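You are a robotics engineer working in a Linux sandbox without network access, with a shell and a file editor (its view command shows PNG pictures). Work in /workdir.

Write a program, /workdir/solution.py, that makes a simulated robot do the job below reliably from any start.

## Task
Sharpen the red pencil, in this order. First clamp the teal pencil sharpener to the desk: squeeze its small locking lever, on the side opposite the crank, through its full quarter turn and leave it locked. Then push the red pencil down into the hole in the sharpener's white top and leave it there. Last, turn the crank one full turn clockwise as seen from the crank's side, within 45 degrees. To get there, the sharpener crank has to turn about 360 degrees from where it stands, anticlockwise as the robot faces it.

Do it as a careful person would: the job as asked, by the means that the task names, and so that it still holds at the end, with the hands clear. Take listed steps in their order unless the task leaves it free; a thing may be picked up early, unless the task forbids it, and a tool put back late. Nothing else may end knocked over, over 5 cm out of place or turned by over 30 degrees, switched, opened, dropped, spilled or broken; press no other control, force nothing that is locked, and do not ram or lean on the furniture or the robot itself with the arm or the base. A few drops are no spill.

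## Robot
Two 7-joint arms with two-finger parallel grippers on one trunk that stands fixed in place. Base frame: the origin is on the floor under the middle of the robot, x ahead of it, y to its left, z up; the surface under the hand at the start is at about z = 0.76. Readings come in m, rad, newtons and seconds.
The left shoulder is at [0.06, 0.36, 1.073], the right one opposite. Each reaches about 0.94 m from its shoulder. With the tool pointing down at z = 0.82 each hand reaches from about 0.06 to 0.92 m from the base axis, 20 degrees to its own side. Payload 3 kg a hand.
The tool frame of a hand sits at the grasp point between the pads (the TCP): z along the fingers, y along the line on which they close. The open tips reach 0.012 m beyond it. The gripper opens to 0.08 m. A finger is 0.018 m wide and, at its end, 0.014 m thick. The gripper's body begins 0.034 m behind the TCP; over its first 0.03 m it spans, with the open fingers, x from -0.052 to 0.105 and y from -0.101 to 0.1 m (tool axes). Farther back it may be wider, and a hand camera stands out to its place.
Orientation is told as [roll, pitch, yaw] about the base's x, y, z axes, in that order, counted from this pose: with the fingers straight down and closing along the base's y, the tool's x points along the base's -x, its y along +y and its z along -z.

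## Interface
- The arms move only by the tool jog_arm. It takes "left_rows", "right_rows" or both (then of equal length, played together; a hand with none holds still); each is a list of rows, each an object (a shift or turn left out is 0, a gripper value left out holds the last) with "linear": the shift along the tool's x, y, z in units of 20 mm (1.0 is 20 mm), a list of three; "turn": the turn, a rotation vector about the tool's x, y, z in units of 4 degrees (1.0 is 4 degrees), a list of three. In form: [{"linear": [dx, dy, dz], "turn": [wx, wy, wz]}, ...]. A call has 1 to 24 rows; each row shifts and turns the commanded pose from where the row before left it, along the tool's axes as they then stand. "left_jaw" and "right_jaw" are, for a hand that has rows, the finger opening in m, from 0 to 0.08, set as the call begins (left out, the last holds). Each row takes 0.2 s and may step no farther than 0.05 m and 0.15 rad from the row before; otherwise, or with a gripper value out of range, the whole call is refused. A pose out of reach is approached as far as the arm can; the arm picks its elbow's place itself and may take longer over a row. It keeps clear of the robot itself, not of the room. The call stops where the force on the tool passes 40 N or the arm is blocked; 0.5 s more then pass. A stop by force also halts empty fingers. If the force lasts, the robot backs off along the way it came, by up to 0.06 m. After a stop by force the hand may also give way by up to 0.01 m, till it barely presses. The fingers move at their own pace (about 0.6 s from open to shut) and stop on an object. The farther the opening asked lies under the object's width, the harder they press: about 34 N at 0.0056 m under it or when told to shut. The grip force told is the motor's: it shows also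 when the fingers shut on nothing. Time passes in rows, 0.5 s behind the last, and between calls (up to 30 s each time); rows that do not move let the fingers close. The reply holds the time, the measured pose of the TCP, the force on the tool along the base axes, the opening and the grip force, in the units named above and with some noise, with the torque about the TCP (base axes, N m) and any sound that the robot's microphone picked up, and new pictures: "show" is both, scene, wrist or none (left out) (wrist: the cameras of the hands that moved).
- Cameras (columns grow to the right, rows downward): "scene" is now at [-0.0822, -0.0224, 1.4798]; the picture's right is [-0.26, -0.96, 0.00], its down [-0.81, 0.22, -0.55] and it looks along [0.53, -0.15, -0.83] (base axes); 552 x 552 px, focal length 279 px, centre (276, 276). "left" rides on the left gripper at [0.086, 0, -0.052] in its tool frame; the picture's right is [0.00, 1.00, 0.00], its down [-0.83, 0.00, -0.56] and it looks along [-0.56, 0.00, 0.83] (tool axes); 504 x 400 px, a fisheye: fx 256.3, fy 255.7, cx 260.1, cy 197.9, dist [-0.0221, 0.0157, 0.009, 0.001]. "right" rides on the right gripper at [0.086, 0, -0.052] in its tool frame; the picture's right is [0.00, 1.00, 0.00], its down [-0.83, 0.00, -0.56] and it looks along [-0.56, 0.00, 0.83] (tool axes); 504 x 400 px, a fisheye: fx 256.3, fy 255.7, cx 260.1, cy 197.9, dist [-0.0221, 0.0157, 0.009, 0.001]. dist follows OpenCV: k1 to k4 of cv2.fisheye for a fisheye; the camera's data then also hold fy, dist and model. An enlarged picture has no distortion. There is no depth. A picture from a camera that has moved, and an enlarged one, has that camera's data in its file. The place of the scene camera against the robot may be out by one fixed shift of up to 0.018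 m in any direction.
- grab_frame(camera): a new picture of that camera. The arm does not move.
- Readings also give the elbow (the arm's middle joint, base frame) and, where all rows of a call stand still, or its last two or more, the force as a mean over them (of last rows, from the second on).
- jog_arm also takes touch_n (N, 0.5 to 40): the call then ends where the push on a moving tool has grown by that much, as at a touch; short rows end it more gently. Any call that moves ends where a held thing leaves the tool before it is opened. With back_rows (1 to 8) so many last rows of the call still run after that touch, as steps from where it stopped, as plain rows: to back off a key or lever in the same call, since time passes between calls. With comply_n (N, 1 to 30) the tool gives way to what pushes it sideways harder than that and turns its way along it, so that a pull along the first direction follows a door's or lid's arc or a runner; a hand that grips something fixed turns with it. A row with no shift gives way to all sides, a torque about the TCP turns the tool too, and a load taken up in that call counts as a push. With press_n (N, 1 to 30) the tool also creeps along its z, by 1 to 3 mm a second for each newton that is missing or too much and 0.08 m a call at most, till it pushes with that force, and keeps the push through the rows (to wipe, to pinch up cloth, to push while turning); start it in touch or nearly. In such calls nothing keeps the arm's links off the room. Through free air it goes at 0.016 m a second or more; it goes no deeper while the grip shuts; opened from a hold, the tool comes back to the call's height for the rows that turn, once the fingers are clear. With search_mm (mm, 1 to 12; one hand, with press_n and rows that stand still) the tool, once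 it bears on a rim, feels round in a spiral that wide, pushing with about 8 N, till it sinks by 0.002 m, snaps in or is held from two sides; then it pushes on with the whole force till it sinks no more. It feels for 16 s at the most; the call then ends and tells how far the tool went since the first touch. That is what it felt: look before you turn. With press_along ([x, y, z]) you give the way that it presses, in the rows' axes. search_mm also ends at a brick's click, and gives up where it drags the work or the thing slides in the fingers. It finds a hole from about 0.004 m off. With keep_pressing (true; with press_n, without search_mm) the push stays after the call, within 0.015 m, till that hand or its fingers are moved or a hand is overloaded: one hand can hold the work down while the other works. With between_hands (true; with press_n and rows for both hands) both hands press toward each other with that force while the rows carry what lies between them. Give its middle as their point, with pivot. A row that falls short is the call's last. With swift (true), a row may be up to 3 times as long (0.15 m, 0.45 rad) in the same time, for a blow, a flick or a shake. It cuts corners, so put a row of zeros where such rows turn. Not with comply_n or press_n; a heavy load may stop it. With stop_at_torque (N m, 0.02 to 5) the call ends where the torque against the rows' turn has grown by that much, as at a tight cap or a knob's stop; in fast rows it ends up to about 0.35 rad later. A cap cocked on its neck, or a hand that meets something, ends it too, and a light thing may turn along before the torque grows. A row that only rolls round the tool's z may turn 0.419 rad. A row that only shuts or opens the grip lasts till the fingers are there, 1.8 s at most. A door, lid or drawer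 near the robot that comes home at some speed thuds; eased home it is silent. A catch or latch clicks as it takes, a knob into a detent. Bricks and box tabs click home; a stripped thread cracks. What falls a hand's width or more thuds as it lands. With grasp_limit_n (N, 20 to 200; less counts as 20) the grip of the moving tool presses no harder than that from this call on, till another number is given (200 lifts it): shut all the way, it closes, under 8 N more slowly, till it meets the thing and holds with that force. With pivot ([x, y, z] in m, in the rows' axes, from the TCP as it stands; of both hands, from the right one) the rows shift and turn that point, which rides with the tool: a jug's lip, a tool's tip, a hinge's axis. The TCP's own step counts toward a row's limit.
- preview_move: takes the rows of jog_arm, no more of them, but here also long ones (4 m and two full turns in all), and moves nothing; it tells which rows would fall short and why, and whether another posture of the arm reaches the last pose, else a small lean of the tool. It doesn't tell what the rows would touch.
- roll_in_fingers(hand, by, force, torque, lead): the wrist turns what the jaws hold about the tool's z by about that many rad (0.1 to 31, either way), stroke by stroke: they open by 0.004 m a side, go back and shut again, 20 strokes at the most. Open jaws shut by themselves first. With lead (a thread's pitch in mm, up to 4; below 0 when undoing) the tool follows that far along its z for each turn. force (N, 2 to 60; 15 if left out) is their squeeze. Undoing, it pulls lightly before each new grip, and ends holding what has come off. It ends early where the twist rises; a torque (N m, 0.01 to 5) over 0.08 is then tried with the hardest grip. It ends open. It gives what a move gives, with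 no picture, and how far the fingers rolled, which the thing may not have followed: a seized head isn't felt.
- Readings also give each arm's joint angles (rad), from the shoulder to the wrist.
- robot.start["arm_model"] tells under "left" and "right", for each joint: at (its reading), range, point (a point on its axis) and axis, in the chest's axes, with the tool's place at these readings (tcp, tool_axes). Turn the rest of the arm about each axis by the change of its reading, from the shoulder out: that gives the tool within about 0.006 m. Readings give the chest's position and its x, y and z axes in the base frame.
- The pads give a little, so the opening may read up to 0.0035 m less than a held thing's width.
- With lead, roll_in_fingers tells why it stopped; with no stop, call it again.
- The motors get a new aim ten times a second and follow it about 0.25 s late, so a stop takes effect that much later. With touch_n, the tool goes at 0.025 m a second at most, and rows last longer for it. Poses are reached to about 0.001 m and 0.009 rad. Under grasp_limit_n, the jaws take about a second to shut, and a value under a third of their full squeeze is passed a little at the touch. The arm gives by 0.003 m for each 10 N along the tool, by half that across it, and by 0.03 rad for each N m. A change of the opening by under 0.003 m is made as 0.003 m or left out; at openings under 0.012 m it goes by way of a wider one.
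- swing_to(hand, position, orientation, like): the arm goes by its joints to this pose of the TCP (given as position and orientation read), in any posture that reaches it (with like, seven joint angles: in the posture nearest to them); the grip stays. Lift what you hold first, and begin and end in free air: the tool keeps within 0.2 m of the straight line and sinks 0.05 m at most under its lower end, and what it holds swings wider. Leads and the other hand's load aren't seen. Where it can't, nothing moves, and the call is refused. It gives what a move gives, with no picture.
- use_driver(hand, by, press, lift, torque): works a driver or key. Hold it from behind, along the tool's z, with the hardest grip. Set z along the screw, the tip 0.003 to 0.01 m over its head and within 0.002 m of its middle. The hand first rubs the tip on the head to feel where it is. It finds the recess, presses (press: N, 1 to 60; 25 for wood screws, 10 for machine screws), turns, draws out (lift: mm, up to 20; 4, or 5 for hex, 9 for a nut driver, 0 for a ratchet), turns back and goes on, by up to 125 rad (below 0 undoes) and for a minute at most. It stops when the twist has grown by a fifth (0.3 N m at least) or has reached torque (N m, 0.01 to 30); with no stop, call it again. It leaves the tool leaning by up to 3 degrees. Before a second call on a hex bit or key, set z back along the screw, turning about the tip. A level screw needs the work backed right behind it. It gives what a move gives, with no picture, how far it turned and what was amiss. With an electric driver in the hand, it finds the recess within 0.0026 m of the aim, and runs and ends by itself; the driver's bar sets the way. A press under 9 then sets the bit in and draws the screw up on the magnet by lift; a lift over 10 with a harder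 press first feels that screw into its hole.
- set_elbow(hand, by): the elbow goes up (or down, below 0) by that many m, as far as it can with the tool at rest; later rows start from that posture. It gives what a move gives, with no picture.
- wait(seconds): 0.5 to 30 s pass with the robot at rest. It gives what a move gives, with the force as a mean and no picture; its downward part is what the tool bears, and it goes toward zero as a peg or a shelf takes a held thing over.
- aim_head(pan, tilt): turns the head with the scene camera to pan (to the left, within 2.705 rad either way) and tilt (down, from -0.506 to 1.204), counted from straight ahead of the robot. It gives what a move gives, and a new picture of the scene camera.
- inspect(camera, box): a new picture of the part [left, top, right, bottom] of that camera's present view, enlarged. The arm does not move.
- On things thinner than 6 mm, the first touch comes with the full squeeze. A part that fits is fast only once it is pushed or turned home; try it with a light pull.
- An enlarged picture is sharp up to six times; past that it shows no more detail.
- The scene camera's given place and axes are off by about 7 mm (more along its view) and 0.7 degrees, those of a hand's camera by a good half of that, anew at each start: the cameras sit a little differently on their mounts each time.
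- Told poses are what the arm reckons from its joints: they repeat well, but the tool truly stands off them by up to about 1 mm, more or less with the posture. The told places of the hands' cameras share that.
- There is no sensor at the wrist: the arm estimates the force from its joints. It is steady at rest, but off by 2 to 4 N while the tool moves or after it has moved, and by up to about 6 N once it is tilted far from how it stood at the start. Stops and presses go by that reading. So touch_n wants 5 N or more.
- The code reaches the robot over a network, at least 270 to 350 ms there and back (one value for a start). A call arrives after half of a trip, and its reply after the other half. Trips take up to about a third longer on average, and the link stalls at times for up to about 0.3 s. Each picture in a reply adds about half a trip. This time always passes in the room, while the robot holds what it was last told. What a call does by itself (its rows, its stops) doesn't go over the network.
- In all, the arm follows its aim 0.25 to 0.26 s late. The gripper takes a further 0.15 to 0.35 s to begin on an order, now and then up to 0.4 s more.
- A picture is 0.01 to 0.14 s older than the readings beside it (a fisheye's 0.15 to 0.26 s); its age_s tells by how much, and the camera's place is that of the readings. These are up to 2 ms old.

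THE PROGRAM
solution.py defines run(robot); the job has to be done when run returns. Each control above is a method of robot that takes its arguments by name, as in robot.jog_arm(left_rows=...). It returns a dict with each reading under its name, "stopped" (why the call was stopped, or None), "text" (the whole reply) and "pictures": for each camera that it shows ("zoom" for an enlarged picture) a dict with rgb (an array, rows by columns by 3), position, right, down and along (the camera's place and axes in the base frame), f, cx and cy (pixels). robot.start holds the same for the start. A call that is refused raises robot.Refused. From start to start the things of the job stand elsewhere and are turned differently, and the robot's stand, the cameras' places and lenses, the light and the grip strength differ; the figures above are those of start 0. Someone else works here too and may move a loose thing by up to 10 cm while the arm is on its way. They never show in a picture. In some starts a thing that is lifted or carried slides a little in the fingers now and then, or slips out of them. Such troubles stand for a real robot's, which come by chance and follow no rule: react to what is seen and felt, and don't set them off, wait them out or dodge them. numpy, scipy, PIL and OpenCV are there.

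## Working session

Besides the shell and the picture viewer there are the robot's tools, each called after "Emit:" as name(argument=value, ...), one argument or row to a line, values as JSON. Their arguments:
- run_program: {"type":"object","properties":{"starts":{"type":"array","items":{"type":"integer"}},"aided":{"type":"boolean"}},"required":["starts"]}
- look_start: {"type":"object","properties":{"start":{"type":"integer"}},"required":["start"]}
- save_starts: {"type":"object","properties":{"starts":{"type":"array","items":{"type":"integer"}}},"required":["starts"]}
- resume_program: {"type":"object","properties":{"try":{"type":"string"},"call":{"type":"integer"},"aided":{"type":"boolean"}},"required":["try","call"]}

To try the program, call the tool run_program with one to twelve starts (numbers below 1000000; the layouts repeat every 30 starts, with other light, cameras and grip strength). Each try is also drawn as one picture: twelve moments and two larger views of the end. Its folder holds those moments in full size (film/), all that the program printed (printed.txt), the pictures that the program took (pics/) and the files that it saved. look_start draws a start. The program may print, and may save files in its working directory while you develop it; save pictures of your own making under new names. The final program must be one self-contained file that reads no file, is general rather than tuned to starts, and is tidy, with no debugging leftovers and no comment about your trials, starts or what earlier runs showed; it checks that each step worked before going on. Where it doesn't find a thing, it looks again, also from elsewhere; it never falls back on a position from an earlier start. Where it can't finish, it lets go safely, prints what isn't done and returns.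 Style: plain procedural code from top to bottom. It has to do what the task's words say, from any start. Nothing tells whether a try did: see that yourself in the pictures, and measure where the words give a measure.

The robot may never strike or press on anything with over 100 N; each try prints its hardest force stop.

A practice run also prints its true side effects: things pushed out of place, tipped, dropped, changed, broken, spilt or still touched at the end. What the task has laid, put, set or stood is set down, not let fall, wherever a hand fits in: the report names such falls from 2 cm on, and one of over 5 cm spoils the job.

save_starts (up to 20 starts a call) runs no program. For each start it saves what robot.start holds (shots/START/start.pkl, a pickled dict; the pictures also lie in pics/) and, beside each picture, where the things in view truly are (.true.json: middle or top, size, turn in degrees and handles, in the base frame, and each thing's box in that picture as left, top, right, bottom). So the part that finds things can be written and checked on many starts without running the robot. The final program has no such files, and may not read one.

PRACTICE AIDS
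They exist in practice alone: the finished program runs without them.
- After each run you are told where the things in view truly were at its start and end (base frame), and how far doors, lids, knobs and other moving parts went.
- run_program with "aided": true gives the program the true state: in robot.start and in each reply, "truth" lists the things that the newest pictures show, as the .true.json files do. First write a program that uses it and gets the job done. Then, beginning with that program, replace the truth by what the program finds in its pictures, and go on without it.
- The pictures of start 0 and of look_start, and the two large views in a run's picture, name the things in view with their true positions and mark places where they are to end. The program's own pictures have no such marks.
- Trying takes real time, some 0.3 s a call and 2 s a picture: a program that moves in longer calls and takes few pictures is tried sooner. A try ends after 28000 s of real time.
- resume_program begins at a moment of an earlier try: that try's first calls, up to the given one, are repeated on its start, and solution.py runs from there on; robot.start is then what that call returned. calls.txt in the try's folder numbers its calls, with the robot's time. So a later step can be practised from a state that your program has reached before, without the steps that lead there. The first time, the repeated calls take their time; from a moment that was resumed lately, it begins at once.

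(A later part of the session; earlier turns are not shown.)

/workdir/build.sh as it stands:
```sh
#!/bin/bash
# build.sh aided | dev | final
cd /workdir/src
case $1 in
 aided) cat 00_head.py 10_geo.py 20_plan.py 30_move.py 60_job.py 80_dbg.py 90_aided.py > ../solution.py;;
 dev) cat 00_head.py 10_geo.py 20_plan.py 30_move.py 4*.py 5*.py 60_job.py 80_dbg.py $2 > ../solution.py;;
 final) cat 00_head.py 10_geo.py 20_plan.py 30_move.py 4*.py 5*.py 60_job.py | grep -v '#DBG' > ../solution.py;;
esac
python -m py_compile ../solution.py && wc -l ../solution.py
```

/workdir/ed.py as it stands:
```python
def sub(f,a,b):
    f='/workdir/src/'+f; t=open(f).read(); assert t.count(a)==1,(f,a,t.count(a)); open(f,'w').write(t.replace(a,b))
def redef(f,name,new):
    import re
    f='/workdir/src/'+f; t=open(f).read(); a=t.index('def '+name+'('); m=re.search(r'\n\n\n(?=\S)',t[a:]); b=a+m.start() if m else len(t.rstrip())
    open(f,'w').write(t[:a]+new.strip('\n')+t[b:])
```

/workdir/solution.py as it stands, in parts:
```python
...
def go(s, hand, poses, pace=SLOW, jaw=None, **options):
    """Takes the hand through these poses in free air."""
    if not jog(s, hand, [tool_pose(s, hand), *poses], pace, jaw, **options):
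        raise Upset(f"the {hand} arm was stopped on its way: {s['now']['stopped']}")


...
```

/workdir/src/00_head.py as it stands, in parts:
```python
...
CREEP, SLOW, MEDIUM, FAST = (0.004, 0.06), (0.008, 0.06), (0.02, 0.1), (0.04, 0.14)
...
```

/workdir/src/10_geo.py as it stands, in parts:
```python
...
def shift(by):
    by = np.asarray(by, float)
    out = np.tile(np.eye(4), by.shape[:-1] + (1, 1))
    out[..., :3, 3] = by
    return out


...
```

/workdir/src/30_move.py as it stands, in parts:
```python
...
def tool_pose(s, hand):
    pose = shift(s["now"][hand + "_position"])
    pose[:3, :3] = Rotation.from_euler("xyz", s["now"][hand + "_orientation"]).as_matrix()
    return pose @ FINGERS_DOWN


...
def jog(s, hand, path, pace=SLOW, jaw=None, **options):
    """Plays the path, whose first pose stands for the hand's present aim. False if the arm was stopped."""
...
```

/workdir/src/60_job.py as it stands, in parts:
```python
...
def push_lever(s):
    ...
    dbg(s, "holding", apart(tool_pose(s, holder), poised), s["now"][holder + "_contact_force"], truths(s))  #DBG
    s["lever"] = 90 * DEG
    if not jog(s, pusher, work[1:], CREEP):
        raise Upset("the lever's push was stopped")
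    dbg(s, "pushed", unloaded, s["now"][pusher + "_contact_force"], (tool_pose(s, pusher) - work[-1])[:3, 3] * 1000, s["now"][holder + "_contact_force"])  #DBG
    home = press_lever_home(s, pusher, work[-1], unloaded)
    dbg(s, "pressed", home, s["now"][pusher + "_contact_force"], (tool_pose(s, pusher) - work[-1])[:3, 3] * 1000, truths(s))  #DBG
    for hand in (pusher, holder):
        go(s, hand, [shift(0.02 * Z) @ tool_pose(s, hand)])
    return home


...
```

Emit:
resume_program(
  try="041_start339",
  call=78,
)

```text
start 339: the program ran to its end; ended at 166 s after 13 calls; force stops 0; side effects: none; picture: runs/042_start339/film.png
truly, at the start (base frame, m): suction lever middle [0.677, 0.058, 0.803], turned to 0.0 degrees (shut 0.0, open 90.0); coloured pencil middle [0.264, -0.08, 0.763], turned -103.0 degrees; sharpener hole top [0.635, 0.043, 0.845], turned -70.0 degrees; sharpener crank middle [0.586, 0.025, 0.851], turned to 0.0 degrees (shut 0.0, open 360.0); rubber stamp middle [0.67, -0.22, 0.799], turned -78.0 degrees; scribbled card middle [0.6, 0.31, 0.76], its own corners [[0.544, 0.359, 0.76], [0.583, 0.238, 0.76], [0.656, 0.261, 0.76], [0.617, 0.382, 0.76]], 100% lying open; the mystery of the old mill cover middle [0.462, 0.518, 0.804], turned to -0.0 degrees (shut 0.0, open 178.0); reading record card middle [0.56, -0.295, 0.76], turned -90.0 degrees; paperback book middle [0.462, 0.518, 0.799], turned -49.0 degrees; hattie and the kite cover middle [0.46, 0.516, 0.794], turned to -0.0 degrees (shut 0.0, open 178.0); paperback book middle [0.46, 0.516, 0.787], turned -49.0 degrees; paperback book middle [0.46, 0.516, 0.778], turned -49.0 degrees; dial middle [0.74, -0.11, 0.808], turned to 0.0 degrees (shut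 0.0, open 355.0); puzzle club cover middle [0.459, 0.515, 0.775], turned to -0.0 degrees (shut 0.0, open 178.0); paperback book middle [0.459, 0.515, 0.772], turned -48.0 degrees; the lilac summer cover middle [0.458, 0.514, 0.769], turned to -0.0 degrees (shut 0.0, open 178.0)
truly, at the end (base frame, m): suction lever middle [0.667, 0.083, 0.782], turned to 90.0 degrees (shut 0.0, open 90.0); coloured pencil middle [0.264, -0.08, 0.763], turned -103.0 degrees; sharpener hole top [0.634, 0.046, 0.845], turned -67.0 degrees; sharpener crank middle [0.586, 0.025, 0.851], turned to -0.0 degrees (shut 0.0, open 360.0); pencil sharpener middle [0.634, 0.046, 0.82], turned -67.0 degrees; shavings tray middle [0.63, 0.056, 0.789], turned -67.0 degrees; dial middle [0.74, -0.11, 0.808], turned to 0.0 degrees (shut 0.0, open 355.0); desk lamp middle [0.865, 0.075, 0.988], turned -20.0 degrees; reading timer middle [0.74, -0.11, 0.777], turned -90.0 degrees; scribbled card middle [0.6, 0.31, 0.76], its own corners [[0.544, 0.359, 0.76], [0.583, 0.238, 0.76], [0.656, 0.261, 0.76], [0.617, 0.382, 0.76]], 100% lying open; rubber stamp middle [0.67, -0.22, 0.799], turned -78.0 degrees; sponge middle [0.86, -0.13, 0.776]; reading record card middle [0.56, -0.295, 0.76], turned -90.0 degrees; desk lamp cord middle [0.95, 0.378, 0.771]; ink pad middle [0.734, -0.32, 0.767], turned 0.0 degrees; house drawing middle [0.77, 0.49, 0.76], its own corners [[0.696, 0.595, 0.76], [0.696, 0.385, 0.76], [0.844, 0.385, 0.761], [0.844, 0.595, 0.76]], 100% lying open
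truly, parts that move: suction lever turns from 0 (shut) to 90 (open) degrees: 0 at the start, 0 to 90 on the way, 90 at the end; sharpener crank turns from 0 (shut) to 360 (open) degrees: 0 at the start, 0 to 0 on the way, -0 at the end; the mystery of the old mill cover turns from 0 (shut) to 178 (open) degrees: -0 at the start, -0 to -0 on the way, -0 at the end; hattie and the kite cover turns from 0 (shut) to 178 (open) degrees: -0 at the start, -0 to -0 on the way, -0 at the end; dial turns from 0 (shut) to 355 (open) degrees: 0 at the start, 0 to 0 on the way, 0 at the end; puzzle club cover turns from 0 (shut) to 178 (open) degrees: -0 at the start, -0 to -0 on the way, -0 at the end; the lilac summer cover turns from 0 (shut) to 178 (open) degrees: -0 at the start, -0 to -0 on the way, -0 at the end; winding key turns from 0 (shut) to 1440 (open) degrees: -0 at the start, -0 to -0 on the way, -0 at the end
start [631.8  42.5 895.4] [2.1, 4.9, 27.5] [0.23, -0.22, 0.15] [0.874, 0.614, -0.178, 1.761, 2.154, 0.07, -2.068] L [0.5, 1.6, -0.8] None
0 [631.7  42.5 895.5] [1.7, 4.9, 21.6] [0.48, -0.25, 0.03] [0.88, 0.614, -0.185, 1.763, 2.152, 0.07, -2.063] L [0.1, 0.5, -2.1] None
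1 [631.8  42.5 895.5] [1.7, 6.1, 16.3] [0.47, -0.26, -0.03] [0.876, 0.614, -0.18, 1.763, 2.143, 0.066, -2.056] L [0.0, 0.6, -2.0] None
2 [631.8  42.5 895.5] [2.1, 6.7, 10.7] [0.47, -0.26, -0.08] [0.873, 0.614, -0.173, 1.763, 2.133, 0.061, -2.047] L [-0.2, 0.5, -2.0] None
3 [630.7  42.  895.7] [1.4, 6.1, 6.0] [0.35, 0.18, -0.11] [0.866, 0.611, -0.164, 1.766, 2.117, 0.054, -2.032] L [-0.1, 0.5, -2.0] None
4 [631.2  38.  899. ] [0.8, -0.5, -1.2] [0.18, 0.03, -0.15] [0.86, 0.6, -0.159, 1.775, 2.101, 0.047, -2.021] L [0.3, 1.3, -1.4] None
5 [631.3  38.1 901.5] [-1.9, -0.6, -1.5] [0.07, -0.21, -0.1] [0.857, 0.595, -0.154, 1.777, 2.091, 0.042, -2.012] L [0.2, 1.6, -1.3] None
6 [631.4  38.2 904.6] [-1.0, -0.3, -1.4] [0.19, -0.01, -0.08] [0.852, 0.59, -0.145, 1.778, 2.075, 0.037, -1.998] L [0.0, 1.6, -1.3] None
7 [631.1  38.6 907.6] [-2.3, -1.3, -1.4] [0.13, -0.18, -0.09] [0.846, 0.583, -0.138, 1.782, 2.059, 0.031, -1.986] L [0.2, 1.6, -1.3] None
8 [631.3  38.7 910.8] [-1.7, -0.1, 0.2] [0.03, -0.01, -0.38] [0.84, 0.578, -0.129, 1.785, 2.04, 0.026, -1.972] L [0.3, 1.5, -1.4] None
9 [631.1  38.4 913.6] [-1.2, -1.0, 0.4] [-0.03, -0.1, -0.14] [0.834, 0.571, -0.12, 1.789, 2.026, 0.023, -1.958] L [0.1, 1.6, -1.4] None
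```

```bash
cd /workdir; cat > src/95_lift.py <<'E'


def run(robot):
    s = {"robot": robot, "now": dict(robot.start)}
    def show(t):
        n = s["now"]
        print(t, np.array(n["right_position"]) * 1000, n["right_contact_force"], n["right_ft_torque"], n["right_joint angles"], "L", n["left_contact_force"], n["stopped"])
        print(n["text"][:700])
    tool = tool_pose(s, "right")
    jog(s, "right", [tool, shift(0.02 * Z) @ tool])
    show(0)
E
./build.sh dev 95_lift.py
```

```text
1504 ../solution.py
```

Emit:
resume_program(
  try="041_start339",
  call=78,
)

```text
start 339: the program ran to its end; ended at 154 s after 1 calls; force stops 1, the hardest at 40 N; side effects: sharpener is still touched; picture: runs/043_start339/film.png
truly, at the start (base frame, m): suction lever middle [0.677, 0.058, 0.803], turned to 0.0 degrees (shut 0.0, open 90.0); coloured pencil middle [0.264, -0.08, 0.763], turned -103.0 degrees; sharpener hole top [0.635, 0.043, 0.845], turned -70.0 degrees; sharpener crank middle [0.586, 0.025, 0.851], turned to 0.0 degrees (shut 0.0, open 360.0); rubber stamp middle [0.67, -0.22, 0.799], turned -78.0 degrees; scribbled card middle [0.6, 0.31, 0.76], its own corners [[0.544, 0.359, 0.76], [0.583, 0.238, 0.76], [0.656, 0.261, 0.76], [0.617, 0.382, 0.76]], 100% lying open; the mystery of the old mill cover middle [0.462, 0.518, 0.804], turned to -0.0 degrees (shut 0.0, open 178.0); reading record card middle [0.56, -0.295, 0.76], turned -90.0 degrees; paperback book middle [0.462, 0.518, 0.799], turned -49.0 degrees; hattie and the kite cover middle [0.46, 0.516, 0.794], turned to -0.0 degrees (shut 0.0, open 178.0); paperback book middle [0.46, 0.516, 0.787], turned -49.0 degrees; paperback book middle [0.46, 0.516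, 0.778], turned -49.0 degrees; dial middle [0.74, -0.11, 0.808], turned to 0.0 degrees (shut 0.0, open 355.0); puzzle club cover middle [0.459, 0.515, 0.775], turned to -0.0 degrees (shut 0.0, open 178.0); paperback book middle [0.459, 0.515, 0.772], turned -48.0 degrees; the lilac summer cover middle [0.458, 0.514, 0.769], turned to -0.0 degrees (shut 0.0, open 178.0)
truly, at the end (base frame, m): suction lever middle [0.667, 0.083, 0.782], turned to 90.0 degrees (shut 0.0, open 90.0); coloured pencil middle [0.264, -0.08, 0.763], turned -103.0 degrees; sharpener hole top [0.634, 0.046, 0.845], turned -67.0 degrees; sharpener crank middle [0.586, 0.025, 0.851], turned to 0.0 degrees (shut 0.0, open 360.0); pencil sharpener middle [0.634, 0.046, 0.82], turned -67.0 degrees; shavings tray middle [0.63, 0.056, 0.789], turned -67.0 degrees; dial middle [0.74, -0.11, 0.808], turned to 0.0 degrees (shut 0.0, open 355.0); desk lamp middle [0.865, 0.075, 0.988], turned -20.0 degrees; reading timer middle [0.74, -0.11, 0.777], turned -90.0 degrees; scribbled card middle [0.6, 0.31, 0.76], its own corners [[0.544, 0.359, 0.76], [0.583, 0.238, 0.76], [0.656, 0.261, 0.76], [0.617, 0.382, 0.76]], 100% lying open; rubber stamp middle [0.67, -0.22, 0.799], turned -78.0 degrees; sponge middle [0.86, -0.13, 0.776]; reading record card middle [0.56, -0.295, 0.76], turned -90.0 degrees; desk lamp cord middle [0.95, 0.378, 0.771]; ink pad middle [0.734, -0.32, 0.767], turned 0.0 degrees; house drawing middle [0.77, 0.49, 0.76], its own corners [[0.696, 0.595, 0.76], [0.696, 0.385, 0.76], [0.844, 0.385, 0.761], [0.844, 0.595, 0.76]], 100% lying open
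truly, parts that move: suction lever turns from 0 (shut) to 90 (open) degrees: 0 at the start, 0 to 90 on the way, 90 at the end; sharpener crank turns from 0 (shut) to 360 (open) degrees: 0 at the start, 0 to 0 on the way, 0 at the end; the mystery of the old mill cover turns from 0 (shut) to 178 (open) degrees: -0 at the start, -0 to -0 on the way, -0 at the end; hattie and the kite cover turns from 0 (shut) to 178 (open) degrees: -0 at the start, -0 to -0 on the way, -0 at the end; dial turns from 0 (shut) to 355 (open) degrees: 0 at the start, 0 to 0 on the way, 0 at the end; puzzle club cover turns from 0 (shut) to 178 (open) degrees: -0 at the start, -0 to -0 on the way, -0 at the end; the lilac summer cover turns from 0 (shut) to 178 (open) degrees: -0 at the start, -0 to -0 on the way, -0 at the end; ink pad lid turns from 0 (shut) to 180 (open) degrees: 180 at the start, 180 to 180 on the way, 180 at the end
0 [629.8  41.2 896.1] [1.8, -1.8, -0.1] [0.17, 0.09, 0.0] [0.864, 0.609, -0.161, 1.77, 2.117, 0.052, -2.03] L [0.3, 2.1, -0.9] stopped in row 3 (right hand): the force on the tool passed its limit at 40 N (the readings are from after the stop); the commanded pose is now the measured one
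time_s: 153.7
left_position: [0.6762, 0.0963, 0.8098]
left_orientation: [0.0, 0.735, 0.873]
left_contact_force: [0.3, 2.1, -0.9]
left_ft_torque: [-0.44, 0.16, -0.18]
left_grip_width: 0.0
left_grasp_force: 26.6
left_joint angles: [0.297, 0.934, -0.08, 1.349, 0.735, 1.332, 0.752]
left_elbow: [0.3521, 0.278, 1.1951]
right_position: [0.6298, 0.0412, 0.8961]
right_orientation: [0.003, -0.798, 0.702]
right_contact_force: [1.8, -1.8, -0.1]
right_ft_torque: [0.17, 0.09, 0.0]
right_grip_width: 0.0
right_grasp_force: 0.1
right_joint angles: [0.864, 0.609, -0.161, 1.77, 2.117, 0.052, -2.03]
right_elbow: [0.2312, -0.1799, 1.286]
right joints allow a turn about the tool's z of: [5.061, -2.618]
chest posi
```

```bash
cd /workdir; cat > src/95_lift.py <<'E'


def run(robot):
    s = {"robot": robot, "now": dict(robot.start)}
    def show(t):
        n = s["now"]
        print(t, np.array(n["right_position"]) * 1000, n["right_contact_force"], n["right_ft_torque"], n["right_joint angles"], "L", n["left_contact_force"], n["stopped"])
    tool = tool_pose(s, "right")
    jog(s, "right", [tool, shift(0.025 * Z) @ tool], CREEP)
    show(0)
E
./build.sh dev 95_lift.py
```

```text
1503 ../solution.py
```

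Emit:
resume_program(
  try="041_start339",
  call=78,
)

```text
start 339: the program ran to its end; ended at 155 s after 1 calls; force stops 0; side effects: none; picture: runs/044_start339/film.png
truly, at the start (base frame, m): suction lever middle [0.677, 0.058, 0.803], turned to 0.0 degrees (shut 0.0, open 90.0); coloured pencil middle [0.264, -0.08, 0.763], turned -103.0 degrees; sharpener hole top [0.635, 0.043, 0.845], turned -70.0 degrees; sharpener crank middle [0.586, 0.025, 0.851], turned to 0.0 degrees (shut 0.0, open 360.0); rubber stamp middle [0.67, -0.22, 0.799], turned -78.0 degrees; scribbled card middle [0.6, 0.31, 0.76], its own corners [[0.544, 0.359, 0.76], [0.583, 0.238, 0.76], [0.656, 0.261, 0.76], [0.617, 0.382, 0.76]], 100% lying open; the mystery of the old mill cover middle [0.462, 0.518, 0.804], turned to -0.0 degrees (shut 0.0, open 178.0); reading record card middle [0.56, -0.295, 0.76], turned -90.0 degrees; paperback book middle [0.462, 0.518, 0.799], turned -49.0 degrees; hattie and the kite cover middle [0.46, 0.516, 0.794], turned to -0.0 degrees (shut 0.0, open 178.0); paperback book middle [0.46, 0.516, 0.787], turned -49.0 degrees; paperback book middle [0.46, 0.516, 0.778], turned -49.0 degrees; dial middle [0.74, -0.11, 0.808], turned to 0.0 degrees (shut 0.0, open 355.0); puzzle club cover middle [0.459, 0.515, 0.775], turned to -0.0 degrees (shut 0.0, open 178.0); paperback book middle [0.459, 0.515, 0.772], turned -48.0 degrees; the lilac summer cover middle [0.458, 0.514, 0.769], turned to -0.0 degrees (shut 0.0, open 178.0)
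truly, at the end (base frame, m): suction lever middle [0.667, 0.083, 0.782], turned to 90.0 degrees (shut 0.0, open 90.0); coloured pencil middle [0.264, -0.08, 0.763], turned -103.0 degrees; sharpener hole top [0.634, 0.046, 0.845], turned -67.0 degrees; sharpener crank middle [0.586, 0.025, 0.851], turned to -0.0 degrees (shut 0.0, open 360.0); pencil sharpener middle [0.634, 0.046, 0.82], turned -67.0 degrees; shavings tray middle [0.63, 0.056, 0.789], turned -67.0 degrees; dial middle [0.74, -0.11, 0.808], turned to 0.0 degrees (shut 0.0, open 355.0); desk lamp middle [0.865, 0.075, 0.988], turned -20.0 degrees; reading timer middle [0.74, -0.11, 0.777], turned -90.0 degrees; scribbled card middle [0.6, 0.31, 0.76], its own corners [[0.544, 0.359, 0.76], [0.583, 0.238, 0.76], [0.656, 0.261, 0.76], [0.617, 0.382, 0.76]], 100% lying open; desk lamp switch middle [0.934, 0.126, 0.782], slid to -0.0 (shut 0.0, open 0.002); rubber stamp middle [0.67, -0.22, 0.799], turned -78.0 degrees; sponge middle [0.86, -0.13, 0.776]; reading record card middle [0.56, -0.295, 0.76], turned -90.0 degrees; desk lamp cord middle [0.95, 0.378, 0.771]; ink pad middle [0.734, -0.32, 0.767], turned 0.0 degrees
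truly, parts that move: suction lever turns from 0 (shut) to 90 (open) degrees: 0 at the start, 0 to 90 on the way, 90 at the end; sharpener crank turns from 0 (shut) to 360 (open) degrees: 0 at the start, 0 to 0 on the way, -0 at the end; the mystery of the old mill cover turns from 0 (shut) to 178 (open) degrees: -0 at the start, -0 to -0 on the way, -0 at the end; hattie and the kite cover turns from 0 (shut) to 178 (open) degrees: -0 at the start, -0 to -0 on the way, -0 at the end; dial turns from 0 (shut) to 355 (open) degrees: 0 at the start, 0 to 0 on the way, 0 at the end; puzzle club cover turns from 0 (shut) to 178 (open) degrees: -0 at the start, -0 to -0 on the way, -0 at the end; the lilac summer cover turns from 0 (shut) to 178 (open) degrees: -0 at the start, -0 to -0 on the way, -0 at the end; ink pad lid turns from 0 (shut) to 180 (open) degrees: 180 at the start, 180 to 180 on the way, 180 at the end
0 [631.2  37.4 904.9] [-2.7, -1.4, -1.0] [0.23, -0.23, -0.23] [0.833, 0.586, -0.122, 1.784, 2.037, 0.028, -1.969] L [-0.1, 1.4, -0.3] None
```

```bash
cd /workdir; cat > e7.py <<'E'
from ed import *
sub('60_job.py','''        go(s, hand, [shift(0.02 * Z) @ tool_pose(s, hand)])
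    return home''','''        go(s, hand, [shift(0.022 * Z) @ tool_pose(s, hand)], CREEP)
    return home''')
E
python e7.py; ./build.sh final; python chk.py; grep -n "_ = \|, _\b" solution.py | head -40
```

```text
1392 ../solution.py
unused top {'run'}
['arms', 'chest', 'crank', 'doubted', 'f', 'last', 'lenses', 'lever', 'missed', 'now', 'offsets', 'position', 'rgb', 'robot', 'room', 'sharpener', 'solids', 'unseen']
[]
long []
382:        push_costs, _, push_joints = lever_routes(s, hand)
605:    for hand, _ in itertools.product(hands, range(3)):
712:    for hand, (tool, _, opening) in picture["arms"].items():
751:    depths = np.array([ray_depth(solid, at, patch["picture"]["position"], patch["rays"]) for at, solid, _ in parts])
861:    for _, balls, _ in first["arms"].values():
882:    groups, _ = ndimage.label(~free, np.ones((3, 3, 3)))
910:        along, across, _ = np.abs(np.moveaxis(place(turn(-angle * Z), window), -1, 0))
1078:    seen, _ = lying_pencil([shoot(s, hand)], pencil, 0.022)
1189:    costs, routes, _ = lever_routes(s, pusher)
1276:        costs, routes, _ = insert_routes(s, hand, held)
1303:        costs, routes, _ = pencil_routes(s, hand, spot, held)
1340:    costs, routes, _ = handle_routes(s, hand, sweep, camera_outside)
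1390:        print(f"Not done: {', '.join(name for name, _ in steps)} ({problem}).")
```

```bash
cd /workdir; for n in 330 349; do echo == $n; cut -c1-220 runs/041_start$n/dbg.txt | grep -v "stroke\|park\|swing" | sed -n '/guess/,$p' | head -42; done
```

```text
== 330
303 guess scene [403.    80.25]
308 close left 0 40.83512 [407.2   77.18] [(131.5, np.float64(131.0)), -40.835121154785156]
312 pick left [0.04 0.   0.01] 0 0.03002 | 1.311
312 pick left [-0.04  0.    0.01] 0 0.03128 | 0
330 arrived left [ 0.71  0.13 -0.1   2.51  0.02  0.51 -2.12] off 0.04365 [ 0.24  0.33 -0.2 ]
330 hover [405.98  75.24] [(133.5, np.float64(133.0)), -2.071918487548828]
334 hover [406.05  74.75] [(135.5, np.float64(135.0)), -0.6133441925048828]
337 down [-0.03 -0.18 -0.5 ]
341 picked 0.0065
343 insert 0  z[-0.31 -0.95 -0.  ] yaw70
343 SOUND heard: thud
346 stopped left stopped in row 5 (left hand): the held thing left the tool; the commanded pose is now the measured one [1.1, 0.4, 2.3]
346 SETBACK the left arm was stopped on its way: stopped in row 5 (left hand): the held thing left the tool; the commanded pose is now the measured one
353 over hole scene 0.76523095 [-10.66  -0.08 -10.38] 24 23.5
362 over hole right 0.77288437 [0.52 0.45 0.5 ] 77.5 77
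362 stands [13.07 49.13 47.08] 0.07567 []
371 over hole right 0.7301679 [-0.1  -0.12 -0.19] 119 148.5
371 stands [-32.15  18.7   52.05] 0.1477 []
371 guess scene [415.    47.25]
377 close left 0 40.26519 [423.27  42.59] [(131.5, np.float64(131.0)), -40.26519012451172]
380 pick left [-0.04  0.    0.01] 0 0.02006 | 0
396 arrived left [ 0.61  0.17  0.03  2.44 -0.01  0.53 -1.77] off 0.02756 [ 0.23 -0.13  0.  ]
396 hover [422.74  40.15] [(132.5, np.float64(132.0)), -3.4963302612304688]
400 hover None [(85.0, np.float64(84.5)), 0.0]
400 SETBACK the pencil is no longer where it was
408 over hole scene 0.76519954 [-10.67  -0.05 -10.39] 24 23.5
419 over hole right 0.7729981 [ 0.52 -0.05  0.66] 77.5 77
419 stands [13.6  50.06 47.58] 0.07567 []
428 over hole right 0.7428156 [-0.05 -0.2  -0.26] 117 146
428 stands [-31.63  18.25  51.59] 0.1452 []
428 guess scene [386.5    2.25]
433 close left 0 38.0235 [394.91  -3.51] [(131.0, np.float64(130.5)), -38.02349853515625]
437 pick left [-0.04  0.    0.01] 0 0.02386 | 0
452 arrived left [ 0.7   0.19  0.04  2.41 -0.02  0.54 -1.67] off 0.03817 [-0.48  0.37 -0.4 ]
452 hover [394.38  -5.37] [(132.5, np.float64(132.0)), -3.6482505798339844]
456 hover [394.34  -5.91] [(134.5, np.float64(134.0)), -0.5413665771484375]
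459 down [-0.41  0.47 -0.2 ]
463 picked 0.0065
465 insert 0  z[-0.31 -0.95 -0.  ] yaw70
476 arrived left [0.32 0.56 0.06 1.78 1.57 1.53 0.8 ] off 0.01123 [-1.23 -0.1  -1.  ]
476 over hole scene 0.729463 [-10.73  -0.01 -10.46] 90.5 135.5
476 held scene [576.74 -70.57 982.92   0.34] model [576.66 -70.78 983.05   0.45]
== 349
237 guess scene [ 308.5  -123.75]
242 close right 0 27.121433 [ 326.44 -133.52] [(131.5, np.float64(131.0)), -27.12143325805664]
246 pick left [-0.04  0.    0.01] 0 0.02825 | 0
264 arrived left [ 1.2   0.33 -0.2   2.2   0.1   0.61 -1.59] off 0.03731 [0.44 0.73 0.5 ]
264 hover [ 328.82 -132.44] [(126.0, np.float64(125.5)), -6.456639289855957]
268 hover [ 402.91 -109.64] [(115.5, np.float64(114.99999999999999)), -2.2422609329223633]
268 SETBACK the pencil is no longer where it was
276 over hole scene 0.87536883 [-14.05   4.69 -13.76] 59.5 59
284 over hole left 0.75364023 [1.29 1.11 2.15] 138 137.5
284 stands [-17.72  30.3   57.06] 0.1367 []
292 over hole left 0.7550033 [ 0.93 -0.88  1.63] 80.5 80
292 stands [44.05 44.1  39.94] 0.07881 []
292 guess scene [ 385.   -101.25]
297 close right 0 40.203243 [ 402.28 -112.03] [(131.0, np.float64(130.5)), -40.203243255615234]
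301 pick left [-0.04  0.    0.01] 0 0.01059 | 0
316 arrived left [ 1.14  0.41 -0.26  2.09  0.17  0.67 -1.76] off 0.04215 [ 0.42  0.48 -0.6 ]
316 hover [ 404.18 -111.15] [(126.0, np.float64(125.5)), -5.6617889404296875]
321 hover [ 408.34 -108.53] [(123.0, np.float64(122.5)), -2.5753231048583984]
324 down [ 0.3   1.08 -0.1 ]
328 picked 0.0065
330 insert 0  z[ 0.04 -1.   -0.  ] yaw70
335 stopped left stopped in row 9 (left hand): the held thing left the tool; the commanded pose is now the measured one [1.3, -0.5, 3.1]
335 SETBACK the left arm was stopped on its way: stopped in row 9 (left hand): the held thing left the tool; the commanded pose is now the measured one
342 over hole scene 0.87439287 [-13.99   4.67 -13.7 ] 61 60.5
350 over hole left 0.75445384 [1.17 1.39 2.18] 136.5 136
350 stands [-17.88  30.92  58.59] 0.1352 []
358 over hole left 0.76780283 [ 0.77 -1.15  1.9 ] 75.5 75
358 stands [63.52 36.76 58.03] 0.07372 []
358 guess scene [422.5  -90.75]
363 close right 0 27.390984 [ 447.83 -103.5 ] [(131.0, np.float64(130.5)), -27.39098358154297]
367 pick left [-0.04  0.    0.01] 0 0.009461 | 0
383 arrived left [ 0.87  0.37 -0.04  2.13  0.03  0.64 -0.85] off 0.01429 [ 0.1   0.02 -0.5 ]
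383 hover [ 448.96 -101.25] [(126.0, np.float64(125.5)), -4.221630096435547]
388 hover [449.44 -96.91] [(122.5, np.float64(122.0)), -1.0283288955688477]
391 down [-0.28 -0.24 -0.2 ]
395 picked 0.0059
397 insert 0  z[ 0.04 -1.   -0.  ] yaw70
406 arrived left [ 0.07  0.62 -0.15  1.69  1.36  1.91  0.78] off 0.01815 [-0.23  0.77 -0.4 ]
406 over hole scene 0.87059885 [-14.01   4.62 -13.73] 107 137.5
406 held scene [634.35 158.95 978.15   1.91] model [636.19 164.24 983.58   0.27]
408 over hole scene 0.8667841 [-14.03   4.62 -13.75] 105 137
408 held scene [637.19 164.29 964.34   0.12] model [636.88 163.41 964.15   0.2 ]
```

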